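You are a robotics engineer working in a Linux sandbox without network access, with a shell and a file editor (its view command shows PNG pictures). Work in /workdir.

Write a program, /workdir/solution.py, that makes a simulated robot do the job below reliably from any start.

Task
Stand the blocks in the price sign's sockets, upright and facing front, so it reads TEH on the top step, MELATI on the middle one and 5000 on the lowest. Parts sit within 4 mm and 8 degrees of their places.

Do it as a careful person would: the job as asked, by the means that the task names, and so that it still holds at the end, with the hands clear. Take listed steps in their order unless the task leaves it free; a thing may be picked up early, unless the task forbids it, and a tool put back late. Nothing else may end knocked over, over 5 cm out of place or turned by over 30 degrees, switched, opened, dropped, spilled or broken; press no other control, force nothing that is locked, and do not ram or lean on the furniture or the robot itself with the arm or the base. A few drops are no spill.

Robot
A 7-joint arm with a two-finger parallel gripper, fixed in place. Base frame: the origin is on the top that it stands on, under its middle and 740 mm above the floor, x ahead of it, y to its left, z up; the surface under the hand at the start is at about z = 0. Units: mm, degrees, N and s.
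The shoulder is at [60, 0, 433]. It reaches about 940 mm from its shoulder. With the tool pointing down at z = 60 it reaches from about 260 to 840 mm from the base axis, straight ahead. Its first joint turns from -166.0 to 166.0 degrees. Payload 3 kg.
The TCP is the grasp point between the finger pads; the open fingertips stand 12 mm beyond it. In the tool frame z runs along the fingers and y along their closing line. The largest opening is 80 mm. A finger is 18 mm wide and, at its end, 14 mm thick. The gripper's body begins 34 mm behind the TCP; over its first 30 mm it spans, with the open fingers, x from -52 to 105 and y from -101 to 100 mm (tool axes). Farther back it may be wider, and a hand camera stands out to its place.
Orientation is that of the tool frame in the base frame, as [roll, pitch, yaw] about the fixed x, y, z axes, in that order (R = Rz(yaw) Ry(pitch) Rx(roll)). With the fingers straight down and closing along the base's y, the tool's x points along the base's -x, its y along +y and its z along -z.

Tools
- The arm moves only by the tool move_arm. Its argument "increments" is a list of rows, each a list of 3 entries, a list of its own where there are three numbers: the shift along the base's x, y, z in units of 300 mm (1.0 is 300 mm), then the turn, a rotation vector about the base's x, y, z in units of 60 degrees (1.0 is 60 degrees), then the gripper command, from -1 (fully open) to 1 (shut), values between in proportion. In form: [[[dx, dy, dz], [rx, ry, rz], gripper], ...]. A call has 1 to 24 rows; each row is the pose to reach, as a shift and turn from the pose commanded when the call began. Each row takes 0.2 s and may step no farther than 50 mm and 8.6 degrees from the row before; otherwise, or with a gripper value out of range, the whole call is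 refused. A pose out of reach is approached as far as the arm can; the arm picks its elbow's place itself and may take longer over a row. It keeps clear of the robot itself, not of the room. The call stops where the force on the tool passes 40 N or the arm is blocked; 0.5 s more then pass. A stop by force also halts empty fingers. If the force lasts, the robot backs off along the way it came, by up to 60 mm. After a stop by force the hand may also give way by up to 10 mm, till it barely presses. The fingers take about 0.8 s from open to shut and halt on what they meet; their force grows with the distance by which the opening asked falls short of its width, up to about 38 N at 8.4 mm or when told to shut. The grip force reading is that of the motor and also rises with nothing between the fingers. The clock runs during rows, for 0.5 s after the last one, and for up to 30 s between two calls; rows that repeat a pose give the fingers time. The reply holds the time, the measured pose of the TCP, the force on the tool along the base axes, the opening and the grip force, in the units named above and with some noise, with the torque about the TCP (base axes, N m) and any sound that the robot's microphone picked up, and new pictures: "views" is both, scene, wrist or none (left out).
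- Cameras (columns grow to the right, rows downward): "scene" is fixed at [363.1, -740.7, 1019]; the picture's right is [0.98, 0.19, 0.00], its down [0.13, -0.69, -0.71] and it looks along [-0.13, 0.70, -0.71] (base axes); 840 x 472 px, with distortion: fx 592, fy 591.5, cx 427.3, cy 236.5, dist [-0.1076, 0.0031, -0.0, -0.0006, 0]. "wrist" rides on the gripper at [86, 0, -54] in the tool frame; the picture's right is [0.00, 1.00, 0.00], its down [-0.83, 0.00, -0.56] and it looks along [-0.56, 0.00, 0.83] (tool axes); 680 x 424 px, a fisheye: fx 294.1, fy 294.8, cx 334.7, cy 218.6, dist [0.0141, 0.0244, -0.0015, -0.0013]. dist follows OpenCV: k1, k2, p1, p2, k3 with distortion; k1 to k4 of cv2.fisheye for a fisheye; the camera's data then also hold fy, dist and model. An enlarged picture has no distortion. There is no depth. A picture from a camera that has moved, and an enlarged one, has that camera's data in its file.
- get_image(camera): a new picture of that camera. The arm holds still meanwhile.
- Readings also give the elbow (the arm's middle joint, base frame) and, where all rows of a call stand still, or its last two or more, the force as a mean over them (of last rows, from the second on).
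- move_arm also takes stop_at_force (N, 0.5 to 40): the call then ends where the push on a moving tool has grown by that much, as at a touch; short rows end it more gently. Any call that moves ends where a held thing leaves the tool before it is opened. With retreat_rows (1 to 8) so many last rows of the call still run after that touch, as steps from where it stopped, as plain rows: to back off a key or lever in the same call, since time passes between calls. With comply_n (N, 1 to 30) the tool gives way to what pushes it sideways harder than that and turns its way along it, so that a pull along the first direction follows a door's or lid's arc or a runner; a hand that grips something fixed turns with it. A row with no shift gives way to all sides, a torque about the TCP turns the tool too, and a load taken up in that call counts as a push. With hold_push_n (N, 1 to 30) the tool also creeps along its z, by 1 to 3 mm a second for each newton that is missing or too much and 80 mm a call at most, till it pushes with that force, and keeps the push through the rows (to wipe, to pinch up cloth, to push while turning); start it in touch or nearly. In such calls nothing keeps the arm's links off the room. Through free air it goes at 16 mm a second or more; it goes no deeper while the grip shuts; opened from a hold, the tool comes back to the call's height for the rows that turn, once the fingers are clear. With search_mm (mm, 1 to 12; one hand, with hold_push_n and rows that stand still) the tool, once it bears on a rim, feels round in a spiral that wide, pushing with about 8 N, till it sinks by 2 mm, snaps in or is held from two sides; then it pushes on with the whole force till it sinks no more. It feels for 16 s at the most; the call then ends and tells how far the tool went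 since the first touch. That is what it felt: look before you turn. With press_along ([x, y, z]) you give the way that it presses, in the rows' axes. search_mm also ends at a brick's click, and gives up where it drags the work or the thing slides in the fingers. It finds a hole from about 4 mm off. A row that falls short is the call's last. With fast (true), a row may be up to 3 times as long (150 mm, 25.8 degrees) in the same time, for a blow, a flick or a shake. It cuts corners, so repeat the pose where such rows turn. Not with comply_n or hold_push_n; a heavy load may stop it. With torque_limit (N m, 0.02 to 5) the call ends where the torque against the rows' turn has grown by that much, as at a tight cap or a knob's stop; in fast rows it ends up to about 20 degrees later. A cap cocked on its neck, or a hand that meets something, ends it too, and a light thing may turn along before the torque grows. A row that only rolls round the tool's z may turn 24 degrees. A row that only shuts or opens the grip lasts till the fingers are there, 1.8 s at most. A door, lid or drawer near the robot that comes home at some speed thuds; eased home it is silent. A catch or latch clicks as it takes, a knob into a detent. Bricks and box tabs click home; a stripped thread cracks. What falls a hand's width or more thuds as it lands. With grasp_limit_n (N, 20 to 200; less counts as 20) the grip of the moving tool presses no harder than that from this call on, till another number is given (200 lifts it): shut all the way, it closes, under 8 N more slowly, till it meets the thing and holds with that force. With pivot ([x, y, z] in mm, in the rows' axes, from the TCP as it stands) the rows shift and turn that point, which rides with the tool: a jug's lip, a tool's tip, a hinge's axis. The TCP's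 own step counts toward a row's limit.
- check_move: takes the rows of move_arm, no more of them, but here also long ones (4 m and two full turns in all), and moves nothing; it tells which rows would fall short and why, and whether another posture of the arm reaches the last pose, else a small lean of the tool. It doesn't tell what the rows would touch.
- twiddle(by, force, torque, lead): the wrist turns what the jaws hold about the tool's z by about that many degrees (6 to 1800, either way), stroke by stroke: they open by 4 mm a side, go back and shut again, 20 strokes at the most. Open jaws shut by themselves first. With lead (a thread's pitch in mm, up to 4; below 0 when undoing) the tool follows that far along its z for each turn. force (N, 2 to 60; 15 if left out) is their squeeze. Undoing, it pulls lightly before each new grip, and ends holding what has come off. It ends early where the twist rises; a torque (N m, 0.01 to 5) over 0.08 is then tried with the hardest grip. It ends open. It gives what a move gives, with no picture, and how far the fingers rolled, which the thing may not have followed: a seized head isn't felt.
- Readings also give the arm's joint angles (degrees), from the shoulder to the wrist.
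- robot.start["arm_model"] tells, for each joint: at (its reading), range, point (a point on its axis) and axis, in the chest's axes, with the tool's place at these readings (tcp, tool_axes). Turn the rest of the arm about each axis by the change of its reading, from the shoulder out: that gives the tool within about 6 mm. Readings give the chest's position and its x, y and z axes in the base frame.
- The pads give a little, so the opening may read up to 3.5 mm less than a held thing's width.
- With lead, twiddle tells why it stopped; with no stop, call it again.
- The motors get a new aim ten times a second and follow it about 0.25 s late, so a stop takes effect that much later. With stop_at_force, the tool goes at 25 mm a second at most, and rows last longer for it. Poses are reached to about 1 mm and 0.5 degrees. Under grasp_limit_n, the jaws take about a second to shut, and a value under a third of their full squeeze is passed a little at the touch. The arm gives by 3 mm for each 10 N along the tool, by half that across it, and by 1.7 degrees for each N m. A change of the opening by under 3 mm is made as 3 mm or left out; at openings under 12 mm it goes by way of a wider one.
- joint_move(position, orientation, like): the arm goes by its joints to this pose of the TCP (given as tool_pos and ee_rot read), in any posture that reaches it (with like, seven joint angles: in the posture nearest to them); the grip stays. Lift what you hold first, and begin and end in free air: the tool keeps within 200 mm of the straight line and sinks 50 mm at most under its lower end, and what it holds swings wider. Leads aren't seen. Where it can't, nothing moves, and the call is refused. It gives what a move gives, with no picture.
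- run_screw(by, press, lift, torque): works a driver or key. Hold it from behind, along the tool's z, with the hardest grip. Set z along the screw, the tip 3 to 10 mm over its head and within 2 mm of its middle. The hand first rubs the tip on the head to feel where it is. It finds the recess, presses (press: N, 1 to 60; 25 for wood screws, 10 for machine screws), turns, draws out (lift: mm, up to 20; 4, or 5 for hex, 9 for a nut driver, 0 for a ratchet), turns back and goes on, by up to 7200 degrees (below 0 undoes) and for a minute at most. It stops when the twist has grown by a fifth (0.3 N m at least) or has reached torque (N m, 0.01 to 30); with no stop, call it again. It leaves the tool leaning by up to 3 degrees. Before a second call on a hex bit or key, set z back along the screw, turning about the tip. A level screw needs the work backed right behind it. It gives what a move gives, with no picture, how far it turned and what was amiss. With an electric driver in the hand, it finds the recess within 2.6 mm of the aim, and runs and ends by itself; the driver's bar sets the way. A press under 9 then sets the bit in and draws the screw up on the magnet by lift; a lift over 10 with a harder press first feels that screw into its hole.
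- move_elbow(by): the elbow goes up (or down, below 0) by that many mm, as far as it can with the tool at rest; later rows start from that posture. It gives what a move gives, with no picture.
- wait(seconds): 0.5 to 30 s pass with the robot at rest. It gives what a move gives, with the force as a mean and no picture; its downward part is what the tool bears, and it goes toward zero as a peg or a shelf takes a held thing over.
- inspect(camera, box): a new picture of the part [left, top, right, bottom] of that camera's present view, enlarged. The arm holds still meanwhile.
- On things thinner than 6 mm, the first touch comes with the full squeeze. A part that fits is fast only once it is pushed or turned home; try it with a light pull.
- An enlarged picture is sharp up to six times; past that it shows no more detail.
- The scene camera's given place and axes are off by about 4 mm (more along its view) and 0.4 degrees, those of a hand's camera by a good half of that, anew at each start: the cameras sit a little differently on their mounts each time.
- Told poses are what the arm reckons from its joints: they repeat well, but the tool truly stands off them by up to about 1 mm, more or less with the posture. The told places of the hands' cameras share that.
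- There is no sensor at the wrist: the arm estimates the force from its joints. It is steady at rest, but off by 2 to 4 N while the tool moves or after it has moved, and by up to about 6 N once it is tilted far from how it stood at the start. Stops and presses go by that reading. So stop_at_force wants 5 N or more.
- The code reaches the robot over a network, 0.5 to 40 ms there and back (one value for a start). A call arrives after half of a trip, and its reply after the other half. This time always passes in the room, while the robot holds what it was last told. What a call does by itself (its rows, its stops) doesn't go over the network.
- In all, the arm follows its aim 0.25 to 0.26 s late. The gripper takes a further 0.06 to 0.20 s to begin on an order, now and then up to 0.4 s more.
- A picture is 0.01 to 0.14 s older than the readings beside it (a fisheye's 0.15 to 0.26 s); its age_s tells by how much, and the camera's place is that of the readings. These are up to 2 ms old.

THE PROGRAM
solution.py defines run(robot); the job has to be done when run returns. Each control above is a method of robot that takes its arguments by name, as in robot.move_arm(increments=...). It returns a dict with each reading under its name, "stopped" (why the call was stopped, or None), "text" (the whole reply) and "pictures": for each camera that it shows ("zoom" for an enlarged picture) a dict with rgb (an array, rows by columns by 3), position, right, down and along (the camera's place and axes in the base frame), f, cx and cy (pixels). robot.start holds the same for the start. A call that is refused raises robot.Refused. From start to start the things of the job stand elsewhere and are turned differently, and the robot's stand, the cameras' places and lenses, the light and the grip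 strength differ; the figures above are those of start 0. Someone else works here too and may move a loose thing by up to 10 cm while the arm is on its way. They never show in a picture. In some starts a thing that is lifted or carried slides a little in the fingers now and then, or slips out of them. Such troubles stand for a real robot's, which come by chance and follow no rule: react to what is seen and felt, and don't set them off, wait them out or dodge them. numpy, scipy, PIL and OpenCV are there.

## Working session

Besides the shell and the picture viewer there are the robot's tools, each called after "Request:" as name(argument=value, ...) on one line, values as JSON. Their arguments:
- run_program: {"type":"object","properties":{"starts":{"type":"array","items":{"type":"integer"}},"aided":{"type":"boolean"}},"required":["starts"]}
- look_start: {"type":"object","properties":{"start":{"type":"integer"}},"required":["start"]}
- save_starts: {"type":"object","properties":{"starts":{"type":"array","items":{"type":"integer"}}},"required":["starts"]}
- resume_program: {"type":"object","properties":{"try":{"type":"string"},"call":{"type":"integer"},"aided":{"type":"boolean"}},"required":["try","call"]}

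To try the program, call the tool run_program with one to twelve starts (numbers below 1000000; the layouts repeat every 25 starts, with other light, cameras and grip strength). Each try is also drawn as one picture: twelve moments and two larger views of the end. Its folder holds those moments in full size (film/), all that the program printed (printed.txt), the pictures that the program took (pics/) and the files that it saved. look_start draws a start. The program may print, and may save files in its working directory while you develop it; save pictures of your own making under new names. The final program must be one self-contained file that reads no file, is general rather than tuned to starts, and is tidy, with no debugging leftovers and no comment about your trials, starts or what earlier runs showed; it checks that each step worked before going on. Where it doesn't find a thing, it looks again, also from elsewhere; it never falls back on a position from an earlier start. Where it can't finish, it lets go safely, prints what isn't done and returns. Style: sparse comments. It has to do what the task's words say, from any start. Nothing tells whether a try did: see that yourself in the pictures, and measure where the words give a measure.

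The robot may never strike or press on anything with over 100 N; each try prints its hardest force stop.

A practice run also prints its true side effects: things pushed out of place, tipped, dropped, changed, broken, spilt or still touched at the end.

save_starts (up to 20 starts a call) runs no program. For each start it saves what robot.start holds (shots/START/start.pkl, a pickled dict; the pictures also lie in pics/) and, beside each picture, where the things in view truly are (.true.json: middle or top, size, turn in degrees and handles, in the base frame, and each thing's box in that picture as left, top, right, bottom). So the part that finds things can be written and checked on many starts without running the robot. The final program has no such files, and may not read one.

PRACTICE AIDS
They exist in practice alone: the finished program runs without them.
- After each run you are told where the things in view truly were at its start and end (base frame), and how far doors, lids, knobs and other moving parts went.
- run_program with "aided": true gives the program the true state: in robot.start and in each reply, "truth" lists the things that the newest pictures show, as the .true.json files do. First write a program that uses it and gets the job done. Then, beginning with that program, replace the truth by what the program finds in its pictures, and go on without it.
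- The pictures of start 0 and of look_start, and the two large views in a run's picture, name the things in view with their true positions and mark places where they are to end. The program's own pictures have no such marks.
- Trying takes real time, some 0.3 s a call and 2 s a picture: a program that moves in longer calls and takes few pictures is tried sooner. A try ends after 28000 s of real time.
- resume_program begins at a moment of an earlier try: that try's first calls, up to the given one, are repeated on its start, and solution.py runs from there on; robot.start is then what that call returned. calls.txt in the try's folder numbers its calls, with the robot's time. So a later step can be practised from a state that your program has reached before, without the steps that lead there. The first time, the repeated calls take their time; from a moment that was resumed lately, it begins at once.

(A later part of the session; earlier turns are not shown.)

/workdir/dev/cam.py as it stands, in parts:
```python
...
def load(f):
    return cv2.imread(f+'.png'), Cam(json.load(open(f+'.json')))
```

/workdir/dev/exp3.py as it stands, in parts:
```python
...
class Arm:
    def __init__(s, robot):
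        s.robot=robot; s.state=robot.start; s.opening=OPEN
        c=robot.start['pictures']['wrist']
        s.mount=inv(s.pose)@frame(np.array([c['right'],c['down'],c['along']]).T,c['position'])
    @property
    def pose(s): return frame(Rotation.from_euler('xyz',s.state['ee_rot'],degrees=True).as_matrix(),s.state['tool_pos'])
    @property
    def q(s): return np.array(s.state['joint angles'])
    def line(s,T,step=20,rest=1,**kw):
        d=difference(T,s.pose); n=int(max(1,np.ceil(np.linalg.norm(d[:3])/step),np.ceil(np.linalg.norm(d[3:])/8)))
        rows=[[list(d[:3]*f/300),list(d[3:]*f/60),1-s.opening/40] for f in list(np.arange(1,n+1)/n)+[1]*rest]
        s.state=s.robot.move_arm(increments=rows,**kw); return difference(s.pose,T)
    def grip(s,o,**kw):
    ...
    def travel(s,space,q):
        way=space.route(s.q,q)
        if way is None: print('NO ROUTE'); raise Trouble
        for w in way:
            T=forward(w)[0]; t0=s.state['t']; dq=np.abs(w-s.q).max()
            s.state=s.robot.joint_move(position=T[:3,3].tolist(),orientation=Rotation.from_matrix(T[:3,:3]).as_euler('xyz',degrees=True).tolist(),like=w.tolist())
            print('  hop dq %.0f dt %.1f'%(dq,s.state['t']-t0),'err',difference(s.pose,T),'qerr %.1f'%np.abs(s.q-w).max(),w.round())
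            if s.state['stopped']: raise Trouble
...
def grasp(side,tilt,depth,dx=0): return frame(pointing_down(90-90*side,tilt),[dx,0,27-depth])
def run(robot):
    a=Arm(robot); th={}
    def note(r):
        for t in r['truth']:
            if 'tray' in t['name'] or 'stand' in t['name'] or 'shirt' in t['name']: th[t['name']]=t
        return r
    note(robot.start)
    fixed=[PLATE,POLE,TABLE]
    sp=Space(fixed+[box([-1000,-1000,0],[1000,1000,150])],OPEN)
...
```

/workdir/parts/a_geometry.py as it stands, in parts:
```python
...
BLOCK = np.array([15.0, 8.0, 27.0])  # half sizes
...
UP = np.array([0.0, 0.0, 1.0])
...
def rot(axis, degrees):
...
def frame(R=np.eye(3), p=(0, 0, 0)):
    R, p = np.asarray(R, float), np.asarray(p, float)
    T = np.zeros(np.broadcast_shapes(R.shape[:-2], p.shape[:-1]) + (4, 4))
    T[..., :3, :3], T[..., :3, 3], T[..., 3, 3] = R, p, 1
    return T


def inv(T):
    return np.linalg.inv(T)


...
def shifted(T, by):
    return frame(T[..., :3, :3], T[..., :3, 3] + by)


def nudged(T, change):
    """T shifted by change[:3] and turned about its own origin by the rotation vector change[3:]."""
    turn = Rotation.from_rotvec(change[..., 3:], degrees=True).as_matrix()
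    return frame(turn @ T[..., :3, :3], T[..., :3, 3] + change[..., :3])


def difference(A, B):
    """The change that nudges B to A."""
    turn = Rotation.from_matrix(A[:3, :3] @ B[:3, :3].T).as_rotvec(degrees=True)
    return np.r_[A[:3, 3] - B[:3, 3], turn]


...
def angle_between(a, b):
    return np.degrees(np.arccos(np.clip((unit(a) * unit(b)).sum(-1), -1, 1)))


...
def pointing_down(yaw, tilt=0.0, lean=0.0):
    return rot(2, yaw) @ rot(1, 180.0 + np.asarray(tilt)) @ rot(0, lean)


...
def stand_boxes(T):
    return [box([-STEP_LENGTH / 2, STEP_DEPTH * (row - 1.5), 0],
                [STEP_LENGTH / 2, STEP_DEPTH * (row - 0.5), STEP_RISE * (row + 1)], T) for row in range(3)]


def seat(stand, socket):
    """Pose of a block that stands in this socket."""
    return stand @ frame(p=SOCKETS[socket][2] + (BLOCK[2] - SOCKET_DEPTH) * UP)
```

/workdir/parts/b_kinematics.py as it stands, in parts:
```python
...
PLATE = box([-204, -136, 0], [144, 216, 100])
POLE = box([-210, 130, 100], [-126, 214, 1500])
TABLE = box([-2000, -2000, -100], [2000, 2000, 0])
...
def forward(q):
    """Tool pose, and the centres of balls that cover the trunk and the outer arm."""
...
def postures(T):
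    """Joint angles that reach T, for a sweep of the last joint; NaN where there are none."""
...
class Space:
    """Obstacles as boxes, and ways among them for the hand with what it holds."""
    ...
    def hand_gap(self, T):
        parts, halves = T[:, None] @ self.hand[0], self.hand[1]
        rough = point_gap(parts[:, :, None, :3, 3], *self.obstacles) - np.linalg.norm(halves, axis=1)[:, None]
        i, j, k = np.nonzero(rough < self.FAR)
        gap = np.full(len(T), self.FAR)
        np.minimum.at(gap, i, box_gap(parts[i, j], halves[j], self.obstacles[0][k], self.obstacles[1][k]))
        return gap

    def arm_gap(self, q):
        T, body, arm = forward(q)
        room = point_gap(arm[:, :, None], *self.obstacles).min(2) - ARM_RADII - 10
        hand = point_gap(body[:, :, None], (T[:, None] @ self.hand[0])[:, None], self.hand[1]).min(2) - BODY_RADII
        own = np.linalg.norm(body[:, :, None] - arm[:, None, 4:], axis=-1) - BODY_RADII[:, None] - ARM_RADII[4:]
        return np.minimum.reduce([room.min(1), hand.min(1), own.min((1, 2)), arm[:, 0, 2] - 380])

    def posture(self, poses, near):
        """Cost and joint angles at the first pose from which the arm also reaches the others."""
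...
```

```bash
cd /workdir; cat > dev/util.py <<'E'
import pickle, glob, sys, os
import numpy as np, cv2
np.set_printoptions(precision=2,suppress=True,linewidth=200)
def source(*names):
    fs=sorted(glob.glob('/workdir/parts/*.py'))
    return '\n'.join(open(f).read() for f in fs if not names or os.path.basename(f)[0] in names)
def loadlog(d):
    if not os.path.isdir(d): d=sorted(glob.glob(f'/workdir/runs/{d}*'))[0]
    L=pickle.load(open(d+'/log.pkl','rb'))
    for _,_,r in L:
        for p in r.get('pictures',{}).values(): p['rgb']=cv2.imdecode(p['png'],1)
    return L
def sheet(ims,n,f='/workdir/dev/t.png',scale=1):
    h=max(i.shape[0] for i in ims); w=max(i.shape[1] for i in ims)
    ims=[cv2.copyMakeBorder(i,0,h-i.shape[0],0,w-i.shape[1],0) for i in ims]
    while len(ims)%n: ims.append(ims[0]*0)
    a=np.vstack([np.hstack(ims[i:i+n]) for i in range(0,len(ims),n)])
    cv2.imwrite(f,cv2.resize(a,None,fx=scale,fy=scale,interpolation=cv2.INTER_AREA))
E
python3 - <<'E'
import sys; sys.path.insert(0,'dev')
from util import *
exec(source('a','b'))
L=loadlog('007')
pose=lambda r: frame(Rotation.from_euler('xyz',r['ee_rot'],degrees=True).as_matrix(),r['tool_pos'])
cmd=pose(L[0][2]); prev=cmd
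for i,(n,kw,r) in enumerate(L):
    if n=='joint_move': cmd=frame(Rotation.from_euler('xyz',kw['orientation'],degrees=True).as_matrix(),kw['position']); d=np.zeros(6)
    elif n=='move_arm':
        row=kw['increments'][-1]; d=np.r_[np.array(row[0])*300,np.array(row[1])*60]; cmd=nudged(cmd,d)
    else: continue
    e=difference(pose(r),cmd); prev=pose(r)
    if i>26: print(i,n,'step %.1f'%np.linalg.norm(d[:3]),e,'%.2f %.2f'%(np.linalg.norm(e[:3]),np.linalg.norm(e[3:])))
ims=[]
for n,kw,r in L[:51]:
    if r.get('tag') and 'zoom' not in r['tag']:
        a=r['pictures']['wrist']['rgb'][...,::-1].copy(); cv2.putText(a,r['tag'],(10,20),0,.6,(0,255,255)); ims.append(a)
sheet(ims[:3]+ims[6:],3,scale=.9)
q=np.array(L[-1][2]['joint angles']); print(q)
S=frame(rot(2,-90),[315,190,0]); G=frame(pointing_down(180),[0,0,18]); P=seat(S,2)@G
sp=Space([PLATE,POLE,TABLE],28); c,q2=sp.posture([shifted(P,62*UP),shifted(P,4*UP)],np.array([69,33,1,126,-1,21,-15])); print(q2,sp.arm_gap(np.linspace(q,q2,8)))
E
```

```text
27 move_arm step 0.0 [ 0.42 -0.03  0.22  0.11 -0.2  -0.07] 0.47 0.23
28 joint_move step 0.0 [-0.27  0.8   0.22 -0.02 -0.07  0.15] 0.87 0.17
29 joint_move step 0.0 [-0.34  0.82  0.2  -0.18  0.21 -0.05] 0.91 0.29
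30 move_arm step 32.2 [-0.08  0.54 -0.1  -0.21 -0.08 -0.2 ] 0.55 0.30
32 move_arm step 33.7 [-0.12  0.46 -0.5  -0.1   0.01  0.15] 0.69 0.18
33 move_arm step 0.0 [-0.12  0.46 -0.4  -0.1   0.01  0.15] 0.62 0.18
34 move_arm step 66.3 [-0.16  0.18  0.    0.11  0.09 -0.1 ] 0.24 0.17
37 joint_move step 0.0 [ 0.47  0.4   0.47  0.17  0.16 -0.06] 0.77 0.24
38 joint_move step 0.0 [ 0.4 -0.1  0.2 -0.  -0.1 -0.3] 0.46 0.32
39 move_arm step 0.5 [ 0.1  0.3  0.1  0.  -0.2 -0.1] 0.33 0.22
41 move_arm step 46.9 [-0.2  0.3 -0.2  0.  -0.3  0.1] 0.41 0.32
42 move_arm step 0.4 [ 0.4  0.4  0.3 -0.1  0.1 -0.2] 0.64 0.25
43 move_arm step 0.8 [ 0.   0.2 -0.4 -0.1  0.  -0. ] 0.45 0.10
46 move_arm step 13.3 [-0.1  0.3 -0.  -0.1 -0.1  0.2] 0.32 0.24
48 move_arm step 0.0 [-0.1  0.3 -0.  -0.1 -0.1  0.2] 0.32 0.24
49 move_arm step 60.6 [ 0.   0.4  0.4  0.  -0.2 -0.1] 0.57 0.22
51 move_arm step 0.0 [ 0.   0.4  0.4  0.  -0.2 -0.1] 0.57 0.22
52 joint_move step 0.0 [ 0.11  0.15 -0.19 -0.18  0.18  0.17] 0.27 0.31
53 joint_move step 0.0 [-0.14  0.7  -0.1  -0.19  0.11  0.25] 0.72 0.34
54 move_arm step 31.9 [-0.09  0.3  -0.6  -0.19  0.11 -0.  ] 0.68 0.22
56 move_arm step 33.5 [ 0.07  0.4   0.   -0.19  0.11 -0.25] 0.41 0.34
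57 move_arm step 0.0 [ 0.07  0.4   0.   -0.19  0.11  0.25] 0.41 0.34
58 move_arm step 65.4 [-0.38  0.5   0.4  -0.19  0.11 -0.  ] 0.74 0.22
61 joint_move step 0.0 [ 0.06  0.09  0.41  0.3   0.06 -0.15] 0.43 0.34
62 joint_move step 0.0 [-0.6 -0.3 -0.2  0.   0.  -0.1] 0.70 0.10
63 move_arm step 0.7 [-0.6 -0.3 -0.2 -0.1 -0.1 -0.3] 0.70 0.33
65 move_arm step 47.0 [ 0.1  0.6 -0.2 -0.1 -0.1  0. ] 0.64 0.14
66 move_arm step 1.1 [ 0.3  0.6  0.  -0.2 -0.1 -0.2] 0.67 0.30
67 move_arm step 0.3 [-0.7  0.6  0.  -0.   0.   0. ] 0.92 0.00
70 move_arm step 14.0 [-0.2  0.1 -0.4  0.2  0.1  0.2] 0.46 0.30
72 move_arm step 0.0 [-0.2  0.1 -0.4  0.2  0.   0.2] 0.46 0.28
73 move_arm step 61.4 [ 0.2 -0.1  0.1 -0.  -0.2 -0.1] 0.24 0.22
75 move_arm step 0.0 [ 0.2  0.   0.1 -0.  -0.2 -0.1] 0.22 0.22
76 joint_move step 0.0 [-0.16 -0.59 -0.11 -0.05 -0.09  0.11] 0.62 0.15
77 joint_move step 0.0 [ 0.02 -0.44  0.5  -0.22 -0.28 -0.05] 0.67 0.36
78 move_arm step 32.5 [ 0.35 -0.38 -0.2   0.1  -0.01  0.  ] 0.55 0.10
80 move_arm step 33.3 [ 0.17  0.38  0.3  -0.09  0.21  0.05] 0.51 0.23
81 move_arm step 0.0 [ 0.17  0.38  0.2  -0.09  0.21  0.05] 0.46 0.23
82 move_arm step 65.6 [-0.   -0.06  0.4  -0.02 -0.2   0.1 ] 0.40 0.22
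85 joint_move step 0.0 [ 0.08  0.1   0.62 -0.1  -0.02  0.12] 0.64 0.16
[ 51.2   4.4  -9.1 160.6 -36.6   8.5 -12.2]
[  53.73   20.81  -27.99  156.66 -116.29  -10.72   54.  ] [103.77  98.48  94.48  92.12  91.67  87.09  85.29  87.89]
```

View /workdir/dev/t.png

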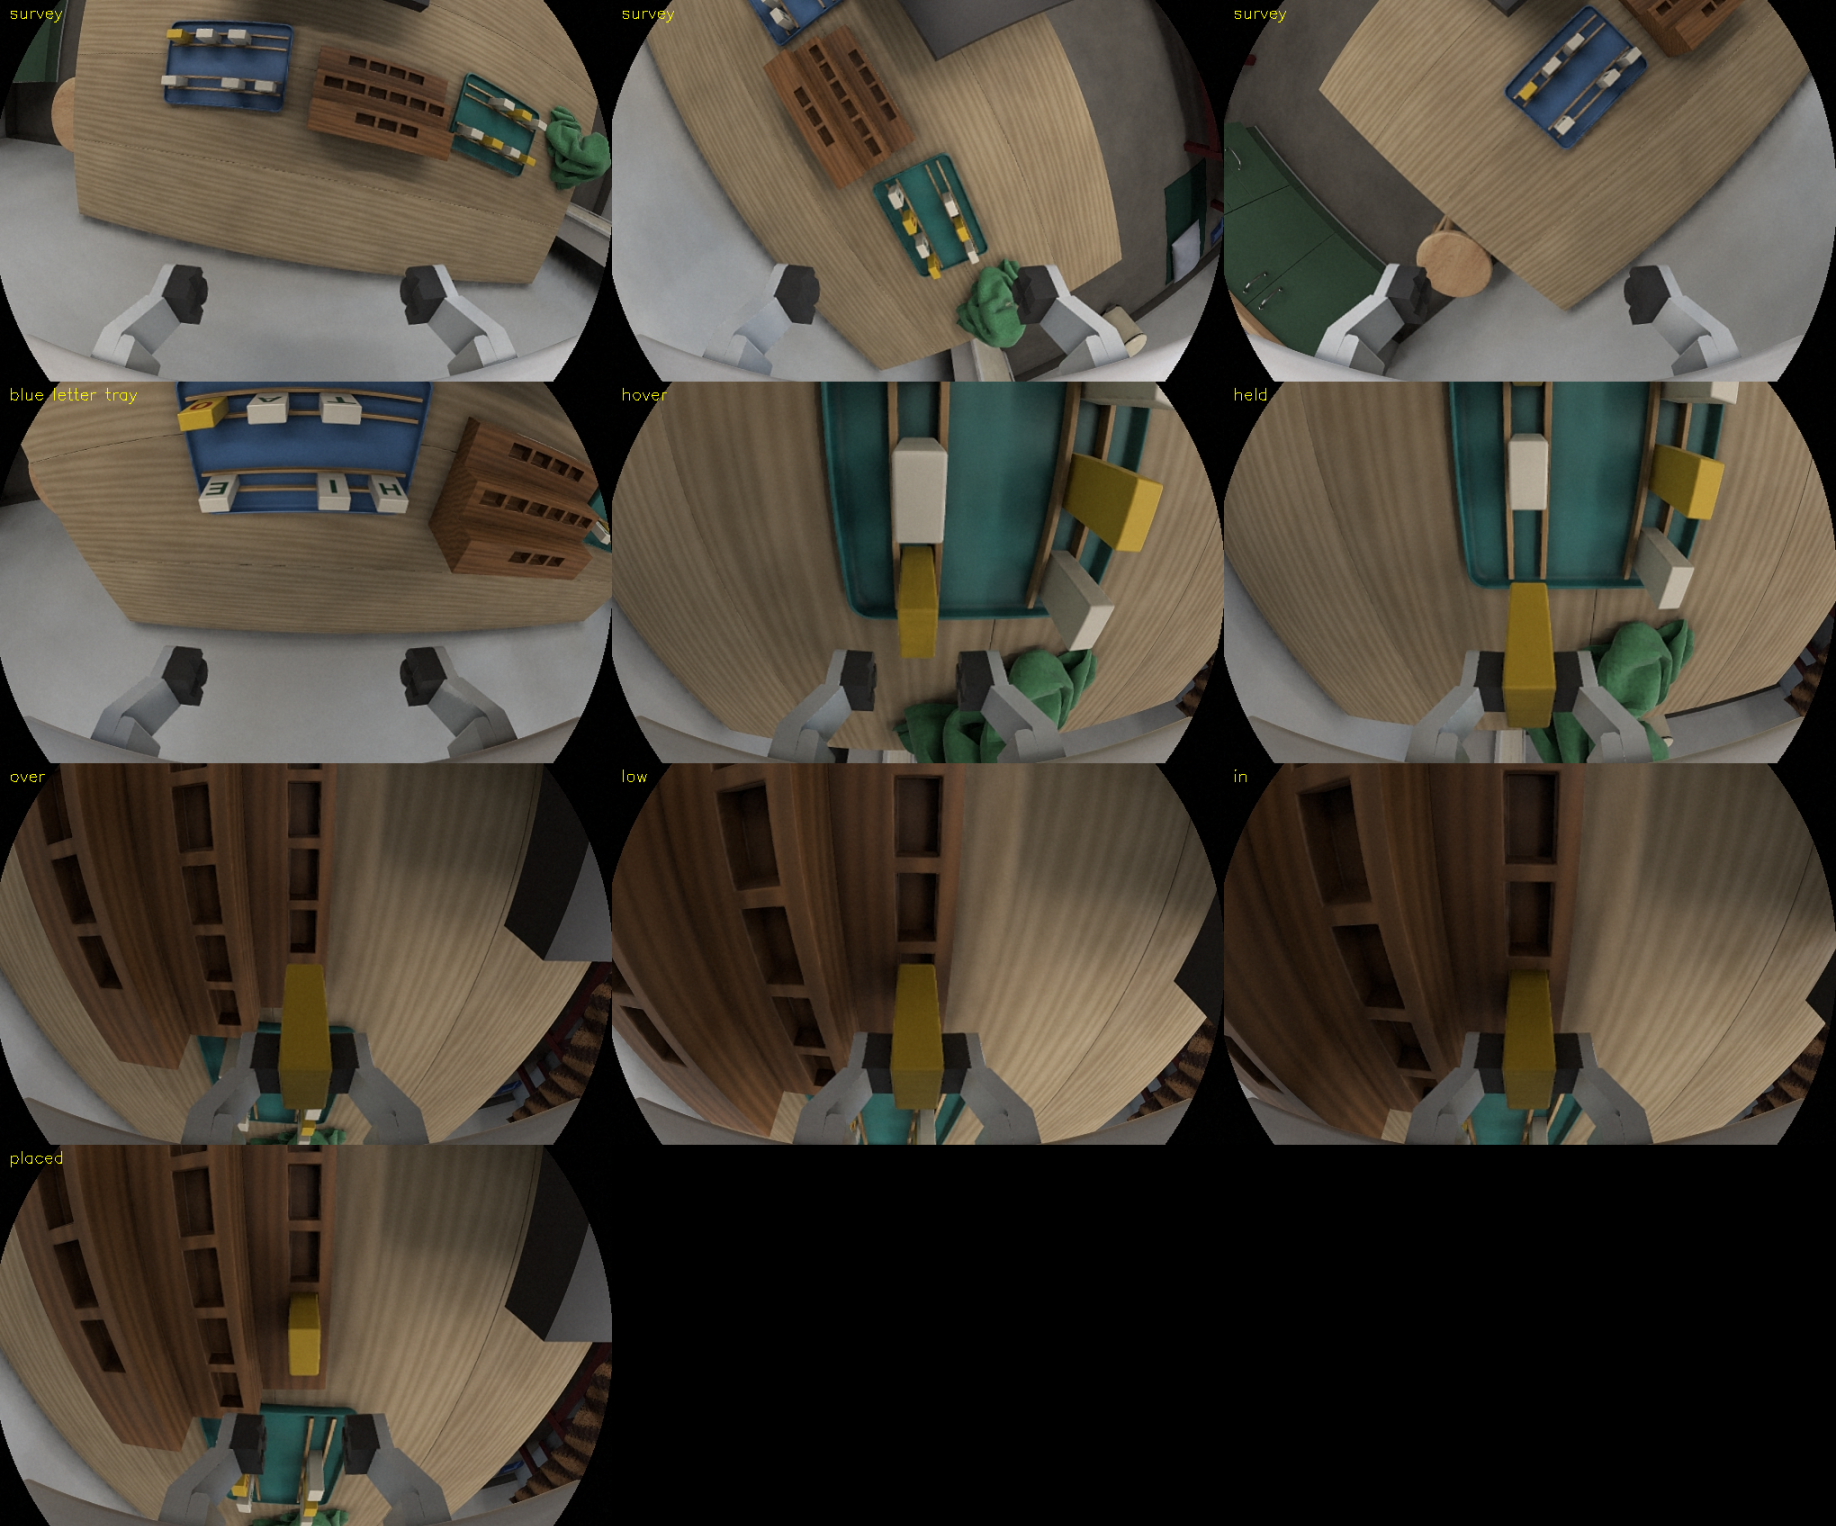

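```bash
cd /workdir; python3 - <<'E'
s=open('dev/exp3.py').read()
open('dev/exparm.py','w').write(s[:s.index('def run(robot)')])
E
cat > dev/exp4.py <<'E'
def run(robot):
    a=Arm(robot) if robot.start.get('pictures',{}).get('wrist') else None
    if a is None:
        a=Arm.__new__(Arm); a.robot=robot; a.state=robot.start
    a.opening=0; q0=a.q.copy()
    def jm(w):
        T=forward(np.array(w,float))[0]; t0=a.state['t']; dq=np.abs(w-a.q).max()
        try: a.state=robot.joint_move(position=T[:3,3].tolist(),orientation=Rotation.from_matrix(T[:3,:3]).as_euler('xyz',degrees=True).tolist(),like=list(map(float,w)))
        except robot.Refused as e: print('  no',T[:3,3],w.round()); return False
        print('  ok',T[:3,3],w.round(),a.q,'dq %.0f dt %.1f'%(dq,a.state['t']-t0),a.state['stopped']); return True
    S=frame(rot(2,-90),[315,190,0]); G=frame(pointing_down(180),[0,0,18]); P=seat(S,2)@G
    for h in (62,90):
        Q=postures(shifted(P,h*UP)); Q=Q[np.isfinite(Q[:,0])]; Q=Q[np.abs(Q[:,0]-30)<90]; Q=Q[np.argsort(Q[:,4])]
        print('h',h,len(Q))
        for w in Q[::max(1,len(Q)//9)]:
            if Space([PLATE,POLE,TABLE],16).arm_gap(w[None])[0]<20: continue
            if jm(w): jm(q0)
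    d=shifted(P,62*UP)[:3,3]-a.pose[:3,3]
    print(robot.check_move(increments=[[list(d/300),[0,0,0],1]])['text'])
    print(robot.check_move(increments=[[[-.5,-.9,-.3],[0,0,0],1]]))
E
cat parts/a_geometry.py parts/b_kinematics.py dev/exparm.py dev/exp4.py dev/log.py > solution.py; tail -3 runs/007_start0/calls.txt
```

```text
83 84.6 s get_image
84 84.6 s inspect
85 86.6 s joint_move
```

Request:
resume_program(try="runs/007_start0", call=85)

```text
start 0: the program ran to its end; ended at 108 s after 23 calls; force stops 0; side effects: sign block10 is still touched; picture: runs/008_start0/film.png
truly, at the start (base frame, mm): stepped sign stand middle [315.0, 190.0, 45.0], turned -90.0 degrees; letter block middle [251.0, -78.0, 31.0], turned -87.0 degrees; letter block middle [244.0, 452.0, 31.0], turned -94.0 degrees; letter block middle [333.0, -16.0, 31.0], turned -87.0 degrees; letter block middle [333.0, 503.0, 31.0], turned -94.0 degrees; letter block middle [341.0, -190.0, 31.0], turned -87.0 degrees; letter block middle [252.0, 568.0, 31.0], turned -94.0 degrees; letter block middle [253.0, -136.0, 31.0], turned -87.0 degrees; letter block middle [324.0, 388.0, 31.0], turned -94.0 degrees; letter block middle [336.0, -74.0, 31.0], turned -87.0 degrees; number block middle [337.0, 561.0, 31.0], turned -94.0 degrees; number block middle [248.0, 510.0, 31.0], turned -94.0 degrees; number block middle [256.0, -194.0, 31.0], turned -87.0 degrees; number block middle [329.0, 446.0, 31.0], turned -94.0 degrees; teal letter tray middle [291.0, 478.0, 7.0], turned -94.0 degrees; green t-shirt middle [267.0, 753.0, 37.0], its own corners (two of the hem, then the upper outer ends) [[257.0, 669.0, 2.0], [239.0, 759.0, 2.0], [368.0, 769.0, 1.0], [192.0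, 695.0, 1.0]], the middle of its top edge [336.0, 840.0, 7.0], 17% lying open
truly, at the end (base frame, mm): stepped sign stand middle [315.0, 190.0, 45.0], turned -90.0 degrees; letter block middle [251.0, -78.0, 31.0], turned -87.0 degrees; letter block middle [244.0, 452.0, 31.0], turned -94.0 degrees; letter block middle [333.0, -16.0, 31.0], turned -87.0 degrees; letter block middle [341.0, -190.0, 31.0], turned -87.0 degrees; letter block middle [253.0, -136.0, 31.0], turned -87.0 degrees; letter block middle [324.0, 388.0, 31.0], turned -94.0 degrees; letter block middle [336.0, -74.0, 31.0], turned -87.0 degrees; number block middle [257.0, 247.0, 41.0], turned -90.0 degrees; number block middle [329.0, 281.0, 175.0], turned -90.0 degrees; number block middle [256.0, -194.0, 31.0], turned -87.0 degrees; number block middle [257.0, 209.0, 41.0], turned -90.0 degrees; teal letter tray middle [291.0, 478.0, 7.0], turned -94.0 degrees; blue letter tray middle [297.0, -105.0, 7.0], turned -87.0 degrees
1. -37.   8. -12.] [ 48.7   4.4  -6.6 160.5 -36.7   8.7 -11.9] dq 49 dt 2.0 None
  ok [257. 171. 125.] [ 27.  16.  29. 170.  61.  -9. -96.] [ 28.4  15.8  27.9 170.1  61.9  -8.4 -96. ] dq 98 dt 3.5 None
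  ok [325.6  281.67 193.57] [ 51.   4.  -9. 161. -37.   8. -12.] [ 51.2   4.3  -9.2 160.5 -37.8   8.7 -11.1] dq 98 dt 3.4 None
  ok [257. 171. 125.] [ 114.   23.  -48.  165.   95.   17. -117.] [ 109.7   22.1  -44.3  165.1   94.8   15.  -117.5] dq 133 dt 4.9 None
  ok [325.6  281.67 193.57] [ 51.   4.  -9. 161. -37.   8. -12.] [ 52.1   4.4 -10.  160.6 -36.2   8.3 -12.4] dq 131 dt 4.9 None
   REFUSED joint_move it found no way there; nothing moved
  no [257. 171. 125.] [  26.   21.   31.  159.  109.  -11. -144.]
   REFUSED joint_move it found no way there; nothing moved
  no [257. 171. 125.] [  31.   21.   24.  154.  128.  -11. -165.]
   REFUSED joint_move it found no way there; nothing moved
  no [257. 171. 125.] [  35.   22.   14.  149.  150.  -11. -192.]
h 90 52
   REFUSED joint_move it found no way there; nothing moved
  no [257. 171. 153.] [  53.   17.  -18.  149. -159.  -15.  105.]
   REFUSED joint_move it found no way there; nothing moved
  no [257. 171. 153.] [  61.   18.  -29.  151. -146.  -16.   90.]
   REFUSED joint_move it found no way there; nothing moved
  no [257. 171. 153.] [  69.   19.  -40.  154. -133.  -17.   75.]
   REFUSED joint_move it found no way there; nothing moved
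  no [257. 171. 153.] [  79.   21.  -52.  157. -119.  -19.   60.]
   REFUSED joint_move it found no way there; nothing moved
  no [257. 171. 153.] [ -11.   29.   66.  160.  104.  -27. -144.]
   REFUSED joint_move it found no way there; nothing moved
  no [257. 171. 153.] [   1.   22.   54.  157.  117.  -20. -156.]
   REFUSED joint_move it found no way there; nothing moved
  no [257. 171. 153.] [  11.   19.   42.  154.  131.  -17. -171.]
   REFUSED joint_move it found no way there; nothing moved
  no [257. 171. 153.] [  20.   18.   31.  152.  144.  -16. -186.]
   REFUSED joint_move it found no way there; nothing moved
  no [257. 171. 153.] [  28.   17.   20.  150.  157.  -15. -201.]
every row is in reach
{'stopped': None, 'text': "would fall short: row 1 (row 1: the arm would meet the robot's body; short by 111.0 mm and 0.0 degrees; no clear posture reaches the last pose from here)", 'would fall short': "row 1 (row 1: the arm would meet the robot's body; short by 111.0 mm and 0.0 degrees; no clear posture reaches the last pose from here)", 'pictures': {}}
real 44 s, cpu 0 s
```

```bash
cd /workdir; grep -v REFUSED runs/008_start0/printed.txt | head -14
```

```text
h 62 86
  no [257. 171. 125.] [  45.   22.  -10.  148. -159.  -11.  105.]
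  no [257. 171. 125.] [  49.   22.  -20.  152. -137.  -11.   78.]
  no [257. 171. 125.] [  58.   20.  -33.  160. -102.  -11.   39.]
  ok [257. 171. 125.] [ 47.  17. -24. 165. -84.  -7.  18.] [ 45.8  16.6 -22.8 165.1 -85.8  -6.4  19.6] dq 47 dt 2.2 None
  ok [325.6  281.67 193.57] [ 51.   4.  -9. 161. -37.   8. -12.] [ 48.7   4.4  -6.6 160.5 -36.7   8.7 -11.9] dq 49 dt 2.0 None
  ok [257. 171. 125.] [ 27.  16.  29. 170.  61.  -9. -96.] [ 28.4  15.8  27.9 170.1  61.9  -8.4 -96. ] dq 98 dt 3.5 None
  ok [325.6  281.67 193.57] [ 51.   4.  -9. 161. -37.   8. -12.] [ 51.2   4.3  -9.2 160.5 -37.8   8.7 -11.1] dq 98 dt 3.4 None
  ok [257. 171. 125.] [ 114.   23.  -48.  165.   95.   17. -117.] [ 109.7   22.1  -44.3  165.1   94.8   15.  -117.5] dq 133 dt 4.9 None
  ok [325.6  281.67 193.57] [ 51.   4.  -9. 161. -37.   8. -12.] [ 52.1   4.4 -10.  160.6 -36.2   8.3 -12.4] dq 131 dt 4.9 None
  no [257. 171. 125.] [  26.   21.   31.  159.  109.  -11. -144.]
  no [257. 171. 125.] [  31.   21.   24.  154.  128.  -11. -165.]
  no [257. 171. 125.] [  35.   22.   14.  149.  150.  -11. -192.]
h 90 52
```

```bash
cd /workdir; python3 - <<'E'
import sys,re; sys.path.insert(0,'dev')
from util import *
exec(source('a','b'))
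S=frame(rot(2,-90),[315,190,0]); G=frame(pointing_down(180),[0,0,18])
q0=np.array([51.2,4.4,-9.1,160.6,-36.6,8.5,-12.2])
sp=Space([PLATE,POLE,TABLE]+stand_boxes(S)+[(shifted(seat(S,k),-4*UP),BLOCK) for k in (0,1)],16,inv(G))
lines=[l for l in open('runs/008_start0/printed.txt') if re.match(r'  (ok|no) \[257',l)]+['  no [257] [53.73   20.81  -27.99  156.66 -116.29  -10.72   54.]']
for l in lines:
    w=np.array(re.findall(r'\[(.*?)\]',l)[1].split(),float); q=np.linspace(q0,w,30); T=forward(q)[0]; p=T[:,:3,3]
    print(l[:4],w.round(),'hand %.0f arm %.0f sink %.0f astray %.0f tilt %.0f'%(sp.hand_gap(T).min(),sp.arm_gap(q).min(),p[-1,2]-p[:,2].min(),np.linalg.norm(p-np.linspace(p[0],p[-1],30),axis=1).max(),angle_between(T[:,:3,2],-UP).max()),forward(w)[2][0])
E
```

```text
  no [  45.   22.  -10.  148. -159.  -11.  105.] hand 13 arm 89 sink 0 astray 56 tilt 14 [175.06 171.4  691.98]
  no [  49.   22.  -20.  152. -137.  -11.   78.] hand 12 arm 84 sink 0 astray 42 tilt 12 [178.55 172.15 689.9 ]
  no [  58.   20.  -33.  160. -102.  -11.   39.] hand 14 arm 62 sink 0 astray 23 tilt 11 [165.63 171.3  696.03]
  ok [ 47.  17. -24. 165. -84.  -7.  18.] hand 11 arm 49 sink 0 astray 16 tilt 10 [174.55 147.31 706.62]
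  ok [ 27.  16.  29. 170.  61.  -9. -96.] hand 12 arm 90 sink 0 astray 33 tilt 10 [136.57 137.89 724.22]
  ok [ 114.   23.  -48.  165.   95.   17. -117.] hand 11 arm 50 sink 2 astray 24 tilt 10 [ -3.8  203.56 686.34]
  no [  26.   21.   31.  159.  109.  -11. -144.] hand 5 arm 83 sink 0 astray 67 tilt 10 [158.06 147.55 712.82]
  no [  31.   21.   24.  154.  128.  -11. -165.] hand 4 arm 87 sink 0 astray 85 tilt 11 [156.32 155.64 709.02]
  no [  35.   22.   14.  149.  150.  -11. -192.] hand 2 arm 90 sink 0 astray 106 tilt 13 [165.6  163.46 700.99]
  no [  53.   17.  -18.  149. -159.  -15.  105.] hand 30 arm 92 sink 0 astray 63 tilt 15 [149.12 162.83 707.28]
  no [  61.   18.  -29.  151. -146.  -16.   90.] hand 30 arm 90 sink 0 astray 56 tilt 14 [145.81 171.54 703.  ]
  no [  69.   19.  -40.  154. -133.  -17.   75.] hand 30 arm 86 sink 0 astray 47 tilt 13 [140.44 179.13 699.7 ]
  no [  79.   21.  -52.  157. -119.  -19.   60.] hand 30 arm 63 sink 2 astray 38 tilt 12 [128.95 191.49 694.28]
  no [ -11.   29.   66.  160.  104.  -27. -144.] hand 8 arm 89 sink 11 astray 72 tilt 13 [214.71  69.5  717.47]
  no [   1.   22.   54.  157.  117.  -20. -156.] hand 17 arm 90 sink 3 astray 82 tilt 13 [180.33 101.19 724.49]
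  no [  11.   19.   42.  154.  131.  -17. -171.] hand 22 arm 90 sink 1 astray 96 tilt 14 [165.4  118.36 723.81]
  no [  20.   18.   31.  152.  144.  -16. -186.] hand 23 arm 85 sink 0 astray 109 tilt 15 [158.99 131.42 720.43]
  no [  28.   17.   20.  150.  157.  -15. -201.] hand 25 arm 87 sink 0 astray 120 tilt 16 [153.64 140.28 718.03]
  no [  54.   21.  -28.  157. -116.  -11.   54.] hand 12 arm 85 sink 0 astray 30 tilt 11 [173.04 170.69 693.33]
```

```bash
cd /workdir; python3 - <<'E'
import sys,re; sys.path.insert(0,'dev')
from util import *
exec(source('a','b'))
q0=np.array([51.2,4.4,-9.1,160.6,-36.6,8.5,-12.2])
def info(q0,w):
    q=np.linspace(q0,w,41); T=forward(q)[0]; d=difference(T[-1],T[0]); S=nudged(T[0],np.linspace(0,1,41)[:,None]*d)
    t=angle_between(T[:,:3,2],-UP)
    return 'tilt ends %.1f %.1f max %.1f  zdev %.1f rotdev %.1f j6 %.0f'%(t[0],t[-1],t.max(),angle_between(T[:,:3,2],S[:,:3,2]).max(),max(np.linalg.norm(difference(a,b)[3:]) for a,b in zip(T,S)),w[5])
lines=[l for l in open('runs/008_start0/printed.txt') if re.match(r'  (ok|no) \[257',l)]+['  no [257] [53.73   20.81  -27.99  156.66 -116.29  -10.72   54.]']
for l in lines:
    w=np.array(re.findall(r'\[(.*?)\]',l)[1].split(),float); print(l[:4],info(q0,w))
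L=loadlog('007'); q=L[0][2]['joint angles']
for n,kw,r in L:
    if n=='joint_move': print('007',info(np.array(q),np.array(r['joint angles'])),g)
    q=r.get('joint angles',q); g=r.get('grip_width') or g
E
```

```text
  no tilt ends 10.0 0.2 max 13.5  zdev 8.4 rotdev 8.4 j6 -11
  no tilt ends 10.0 0.9 max 12.3  zdev 7.0 rotdev 7.0 j6 -11
  no tilt ends 10.0 0.7 max 10.6  zdev 4.0 rotdev 4.0 j6 -11
  ok tilt ends 10.0 0.2 max 10.0  zdev 2.5 rotdev 2.5 j6 -7
  ok tilt ends 10.0 0.4 max 10.0  zdev 5.2 rotdev 5.2 j6 -9
  ok tilt ends 10.0 0.6 max 10.0  zdev 10.3 rotdev 10.3 j6 17
  no tilt ends 10.0 0.9 max 10.0  zdev 7.4 rotdev 7.4 j6 -11
  no tilt ends 10.0 0.3 max 11.0  zdev 8.4 rotdev 8.4 j6 -11
  no tilt ends 10.0 0.3 max 12.7  zdev 9.3 rotdev 9.3 j6 -11
  no tilt ends 10.0 0.8 max 15.0  zdev 10.3 rotdev 10.3 j6 -15
  no tilt ends 10.0 0.3 max 14.2  zdev 9.6 rotdev 9.6 j6 -16
  no tilt ends 10.0 0.6 max 13.2  zdev 8.5 rotdev 8.5 j6 -17
  no tilt ends 10.0 0.3 max 12.2  zdev 6.9 rotdev 6.9 j6 -19
  no tilt ends 10.0 0.3 max 12.9  zdev 10.4 rotdev 10.4 j6 -27
  no tilt ends 10.0 0.3 max 13.4  zdev 10.5 rotdev 10.5 j6 -20
  no tilt ends 10.0 0.3 max 14.4  zdev 11.0 rotdev 11.0 j6 -17
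  no tilt ends 10.0 0.6 max 15.0  zdev 11.7 rotdev 11.7 j6 -16
  no tilt ends 10.0 0.1 max 15.8  zdev 11.9 rotdev 11.9 j6 -15
  no tilt ends 10.0 0.0 max 11.3  zdev 5.2 rotdev 5.2 j6 -11
007 tilt ends 0.0 14.7 max 14.7  zdev 3.9 rotdev 3.9 j6 77 80.0
007 tilt ends 15.2 15.0 max 15.2  zdev 0.0 rotdev 0.0 j6 77 80.0
007 tilt ends 14.9 15.0 max 15.0  zdev 0.1 rotdev 0.1 j6 77 80.0
007 tilt ends 15.2 7.8 max 15.2  zdev 2.3 rotdev 2.3 j6 57 80.0
007 tilt ends 7.8 0.2 max 7.8  zdev 1.6 rotdev 1.6 j6 31 80.0
007 tilt ends 0.3 20.2 max 20.2  zdev 4.1 rotdev 4.1 j6 42 80.0
007 tilt ends 20.1 20.0 max 20.1  zdev 3.3 rotdev 3.4 j6 39 80.0
007 tilt ends 20.0 15.0 max 25.0  zdev 19.1 rotdev 19.3 j6 -18 80.0
007 tilt ends 15.1 17.3 max 24.4  zdev 8.3 rotdev 8.3 j6 14 31.7
007 tilt ends 17.3 0.2 max 17.3  zdev 2.4 rotdev 2.5 j6 31 31.7
007 tilt ends 0.2 0.6 max 0.6  zdev 0.1 rotdev 0.1 j6 25 16.0
007 tilt ends 0.6 0.1 max 0.6  zdev 0.0 rotdev 0.3 j6 -2 16.0
007 tilt ends 0.3 0.2 max 0.3  zdev 0.1 rotdev 0.1 j6 16 33.0
007 tilt ends 0.2 0.3 max 0.3  zdev 0.0 rotdev 0.0 j6 19 33.0
007 tilt ends 0.1 2.5 max 2.5  zdev 0.2 rotdev 0.2 j6 21 16.0
007 tilt ends 2.5 0.1 max 4.2  zdev 2.8 rotdev 2.8 j6 -5 16.0
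007 tilt ends 0.2 3.2 max 4.4  zdev 2.5 rotdev 2.5 j6 18 33.0
007 tilt ends 3.2 0.3 max 3.2  zdev 0.2 rotdev 0.2 j6 21 33.0
007 tilt ends 0.4 10.0 max 10.0  zdev 2.3 rotdev 2.3 j6 8 16.0
```

```bash
cd /workdir; cat > dev/exp4.py <<'E'
def run(robot):
    a=Arm.__new__(Arm); a.robot=robot; a.state=robot.start
    def jm(w,tag=''):
        w=np.array(w,float); T=forward(w)[0]; t0=a.state['t']; dq=np.abs(w-a.q).max()
        TT=forward(np.linspace(a.q,w,30))[0]; t=angle_between(TT[:,:3,2],-UP); i='tilt %.1f %.1f max %.1f zmin %.0f'%(t[0],t[-1],t.max(),TT[:,2,3].min())
        try: a.state=robot.joint_move(position=T[:3,3].tolist(),orientation=Rotation.from_matrix(T[:3,:3]).as_euler('xyz',degrees=True).tolist(),like=list(map(float,w)))
        except robot.Refused as e: print(tag,'no',T[:3,3].round(),w.round(),i); return False
        print(tag,'ok',T[:3,3].round(),w.round(),i,'qerr %.0f dq %.0f dt %.1f'%(np.abs(a.q-w).max(),dq,a.state['t']-t0),a.state['stopped']); return True
    def at(p,R,j5):
        Q=postures(frame(R,p)); Q=Q[np.isfinite(Q[:,0])]; Q=Q[(np.abs(Q[:,0]-30)<70)&(Q[:,1]>-30)]
        return Q[(np.abs(Q[:,4]-j5)+.1*np.abs(Q[:,6]-a.q[6])).argmin()]
    D=pointing_down(180); p=[330,200,200]
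    for j5 in (-40,-60,-80,-100,-120,-140,-158): jm(at(p,D,j5),'step')
    for r in (310,290,270,250): jm(at([r,180,200],D,-150),'in')
    jm(at(p,D,-40),'back')
    p=[400,250,260]
    for j5 in (0,-60,60,-90,90,0): jm(at(p,D,j5),'swing')
    for t in (20,-30,45,0): jm(at(p,pointing_down(180,t),0),'tilt')
    for z in (120,80,60,52): jm(at([450,-20,z],D,0),'low')
    jm(at([450,-20,200],D,0),'up')
    jm(at([365,190,170],D,0),'over stand')
    jm(at([365,190,145],D,0),'over stand')
    jm(at([365,190,170],D,0),'over stand')
    jm(at([500,190,90],D,0),'through the stand?')
E
sed -i '/through the stand/d' dev/exp4.py; cat parts/a_geometry.py parts/b_kinematics.py dev/exparm.py dev/exp4.py dev/log.py > solution.py; python3 - <<'E'
import sys; sys.path.insert(0,'dev')
from util import *
exec(source('a','b')+open('dev/exparm.py').read()+open('dev/exp4.py').read())
class R:
    Refused=KeyError; start={'t':0,'joint angles':[51.2,4.4,-9.1,160.6,-36.6,8.5,-12.2]}
    def joint_move(s,like,**k): return {'t':0,'joint angles':like,'stopped':None}
run(R())
E
```

```text
step ok [330. 200. 200.] [ 100.   -8.  -70.  167.  -25.   18. -126.] tilt 10.0 0.0 max 10.2 zmin 194 qerr 0 dq 114 dt 0.0 None
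step ok [330. 200. 200.] [ 100.   -8.  -70.  167.  -25.   18. -126.] tilt 0.0 0.0 max 0.0 zmin 200 qerr 0 dq 0 dt 0.0 None
step ok [330. 200. 200.] [ 100.   -8.  -70.  167.  -25.   18. -126.] tilt 0.0 0.0 max 0.0 zmin 200 qerr 0 dq 0 dt 0.0 None
step ok [330. 200. 200.] [  64.   20.  -33.  136. -157.  -29.   12.] tilt 0.0 0.0 max 24.7 zmin 200 qerr 0 dq 138 dt 0.0 None
step ok [330. 200. 200.] [  64.   20.  -33.  136. -157.  -29.   12.] tilt 0.0 0.0 max 0.0 zmin 200 qerr 0 dq 0 dt 0.0 None
step ok [330. 200. 200.] [  64.   20.  -33.  136. -157.  -29.   12.] tilt 0.0 0.0 max 0.0 zmin 200 qerr 0 dq 0 dt 0.0 None
step ok [330. 200. 200.] [  64.   20.  -33.  136. -157.  -29.   12.] tilt 0.0 0.0 max 0.0 zmin 200 qerr 0 dq 0 dt 0.0 None
in ok [310. 180. 200.] [  74.   18.  -46.  143. -151.  -27.    3.] tilt 0.0 0.0 max 0.1 zmin 200 qerr 0 dq 12 dt 0.0 None
in ok [290. 180. 200.] [  80.   17.  -51.  146. -149.  -26.    3.] tilt 0.0 0.0 max 0.0 zmin 200 qerr 0 dq 7 dt 0.0 None
in ok [270. 180. 200.] [  85.   15.  -53.  149. -150.  -25.    6.] tilt 0.0 0.0 max 0.0 zmin 200 qerr 0 dq 5 dt 0.0 None
in ok [250. 180. 200.] [  92.   13.  -56.  151. -151.  -24.    9.] tilt 0.0 0.0 max 0.0 zmin 200 qerr 0 dq 6 dt 0.0 None
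back ok [330. 200. 200.] [ 100.   -8.  -70.  167.  -25.   18. -126.] tilt 0.0 0.0 max 19.8 zmin 200 qerr 0 dq 135 dt 0.0 None
swing ok [400. 250. 260.] [  32.   -3.    4.  152.    0.   31. -144.] tilt 0.0 0.0 max 2.5 zmin 200 qerr 0 dq 74 dt 0.0 None
swing ok [400. 250. 260.] [  99.   -7.  -65.  152.  -12.   32. -135.] tilt 0.0 0.0 max 1.2 zmin 260 qerr 0 dq 69 dt 0.0 None
swing ok [400. 250. 260.] [ -38.  -12.   77.  151.   21.   33. -159.] tilt 0.0 0.0 max 5.6 zmin 260 qerr 0 dq 141 dt 0.0 None
swing ok [400. 250. 260.] [  99.   -7.  -65.  152.  -12.   32. -135.] tilt 0.0 0.0 max 5.6 zmin 260 qerr 0 dq 141 dt 0.0 None
swing ok [400. 250. 260.] [ -38.  -12.   77.  151.   21.   33. -159.] tilt 0.0 0.0 max 5.6 zmin 260 qerr 0 dq 141 dt 0.0 None
swing ok [400. 250. 260.] [  32.   -3.    4.  152.    0.   31. -144.] tilt 0.0 0.0 max 2.5 zmin 260 qerr 0 dq 73 dt 0.0 None
tilt ok [400. 250. 260.] [ -29.  -14.   71.  162.   -2.    8. -135.] tilt 0.0 20.0 max 20.0 zmin 260 qerr 0 dq 67 dt 0.0 None
tilt ok [400. 250. 260.] [ -30.   18.   61.  134.    0.   63. -147.] tilt 20.0 30.0 max 30.0 zmin 251 qerr 0 dq 55 dt 0.0 None
tilt ok [400. 250. 260.] [  38.   -5.    1.  156. -109.   28.  -39.] tilt 30.0 45.0 max 45.0 zmin 227 qerr 0 dq 109 dt 0.0 None
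tilt ok [400. 250. 260.] [  32.   -3.    4.  152.    0.   31. -144.] tilt 45.0 0.0 max 45.0 zmin 259 qerr 0 dq 110 dt 0.0 None
low ok [450. -20. 120.] [  -3.   20.   -0.  155.    0.    5. -183.] tilt 0.0 0.0 max 0.4 zmin 120 qerr 0 dq 39 dt 0.0 None
low ok [450. -20.  80.] [  -3.   28.    0.  152.    0.   -0. -183.] tilt 0.0 0.0 max 0.0 zmin 80 qerr 0 dq 8 dt 0.0 None
low ok [450. -20.  60.] [  -3.   33.    0.  150.    0.   -3. -183.] tilt 0.0 0.0 max 0.0 zmin 60 qerr 0 dq 4 dt 0.0 None
low ok [450. -20.  52.] [  -3.   34.    0.  150.    0.   -4. -183.] tilt 0.0 0.0 max 0.0 zmin 52 qerr 0 dq 2 dt 0.0 None
up ok [450. -20. 200.] [  -2.    3.   -1.  158.    0.   19. -183.] tilt 0.0 0.0 max 0.1 zmin 52 qerr 0 dq 31 dt 0.0 None
over stand ok [365. 190. 170.] [  29.    6.    3.  163.   -2.   11. -147.] tilt 0.0 0.0 max 0.1 zmin 170 qerr 0 dq 36 dt 0.0 None
over stand ok [365. 190. 145.] [  31.   12.    1.  162.   -1.    6. -147.] tilt 0.0 0.0 max 0.0 zmin 145 qerr 0 dq 6 dt 0.0 None
over stand ok [365. 190. 170.] [  29.    6.    3.  163.   -2.   11. -147.] tilt 0.0 0.0 max 0.0 zmin 145 qerr 0 dq 6 dt 0.0 None
```

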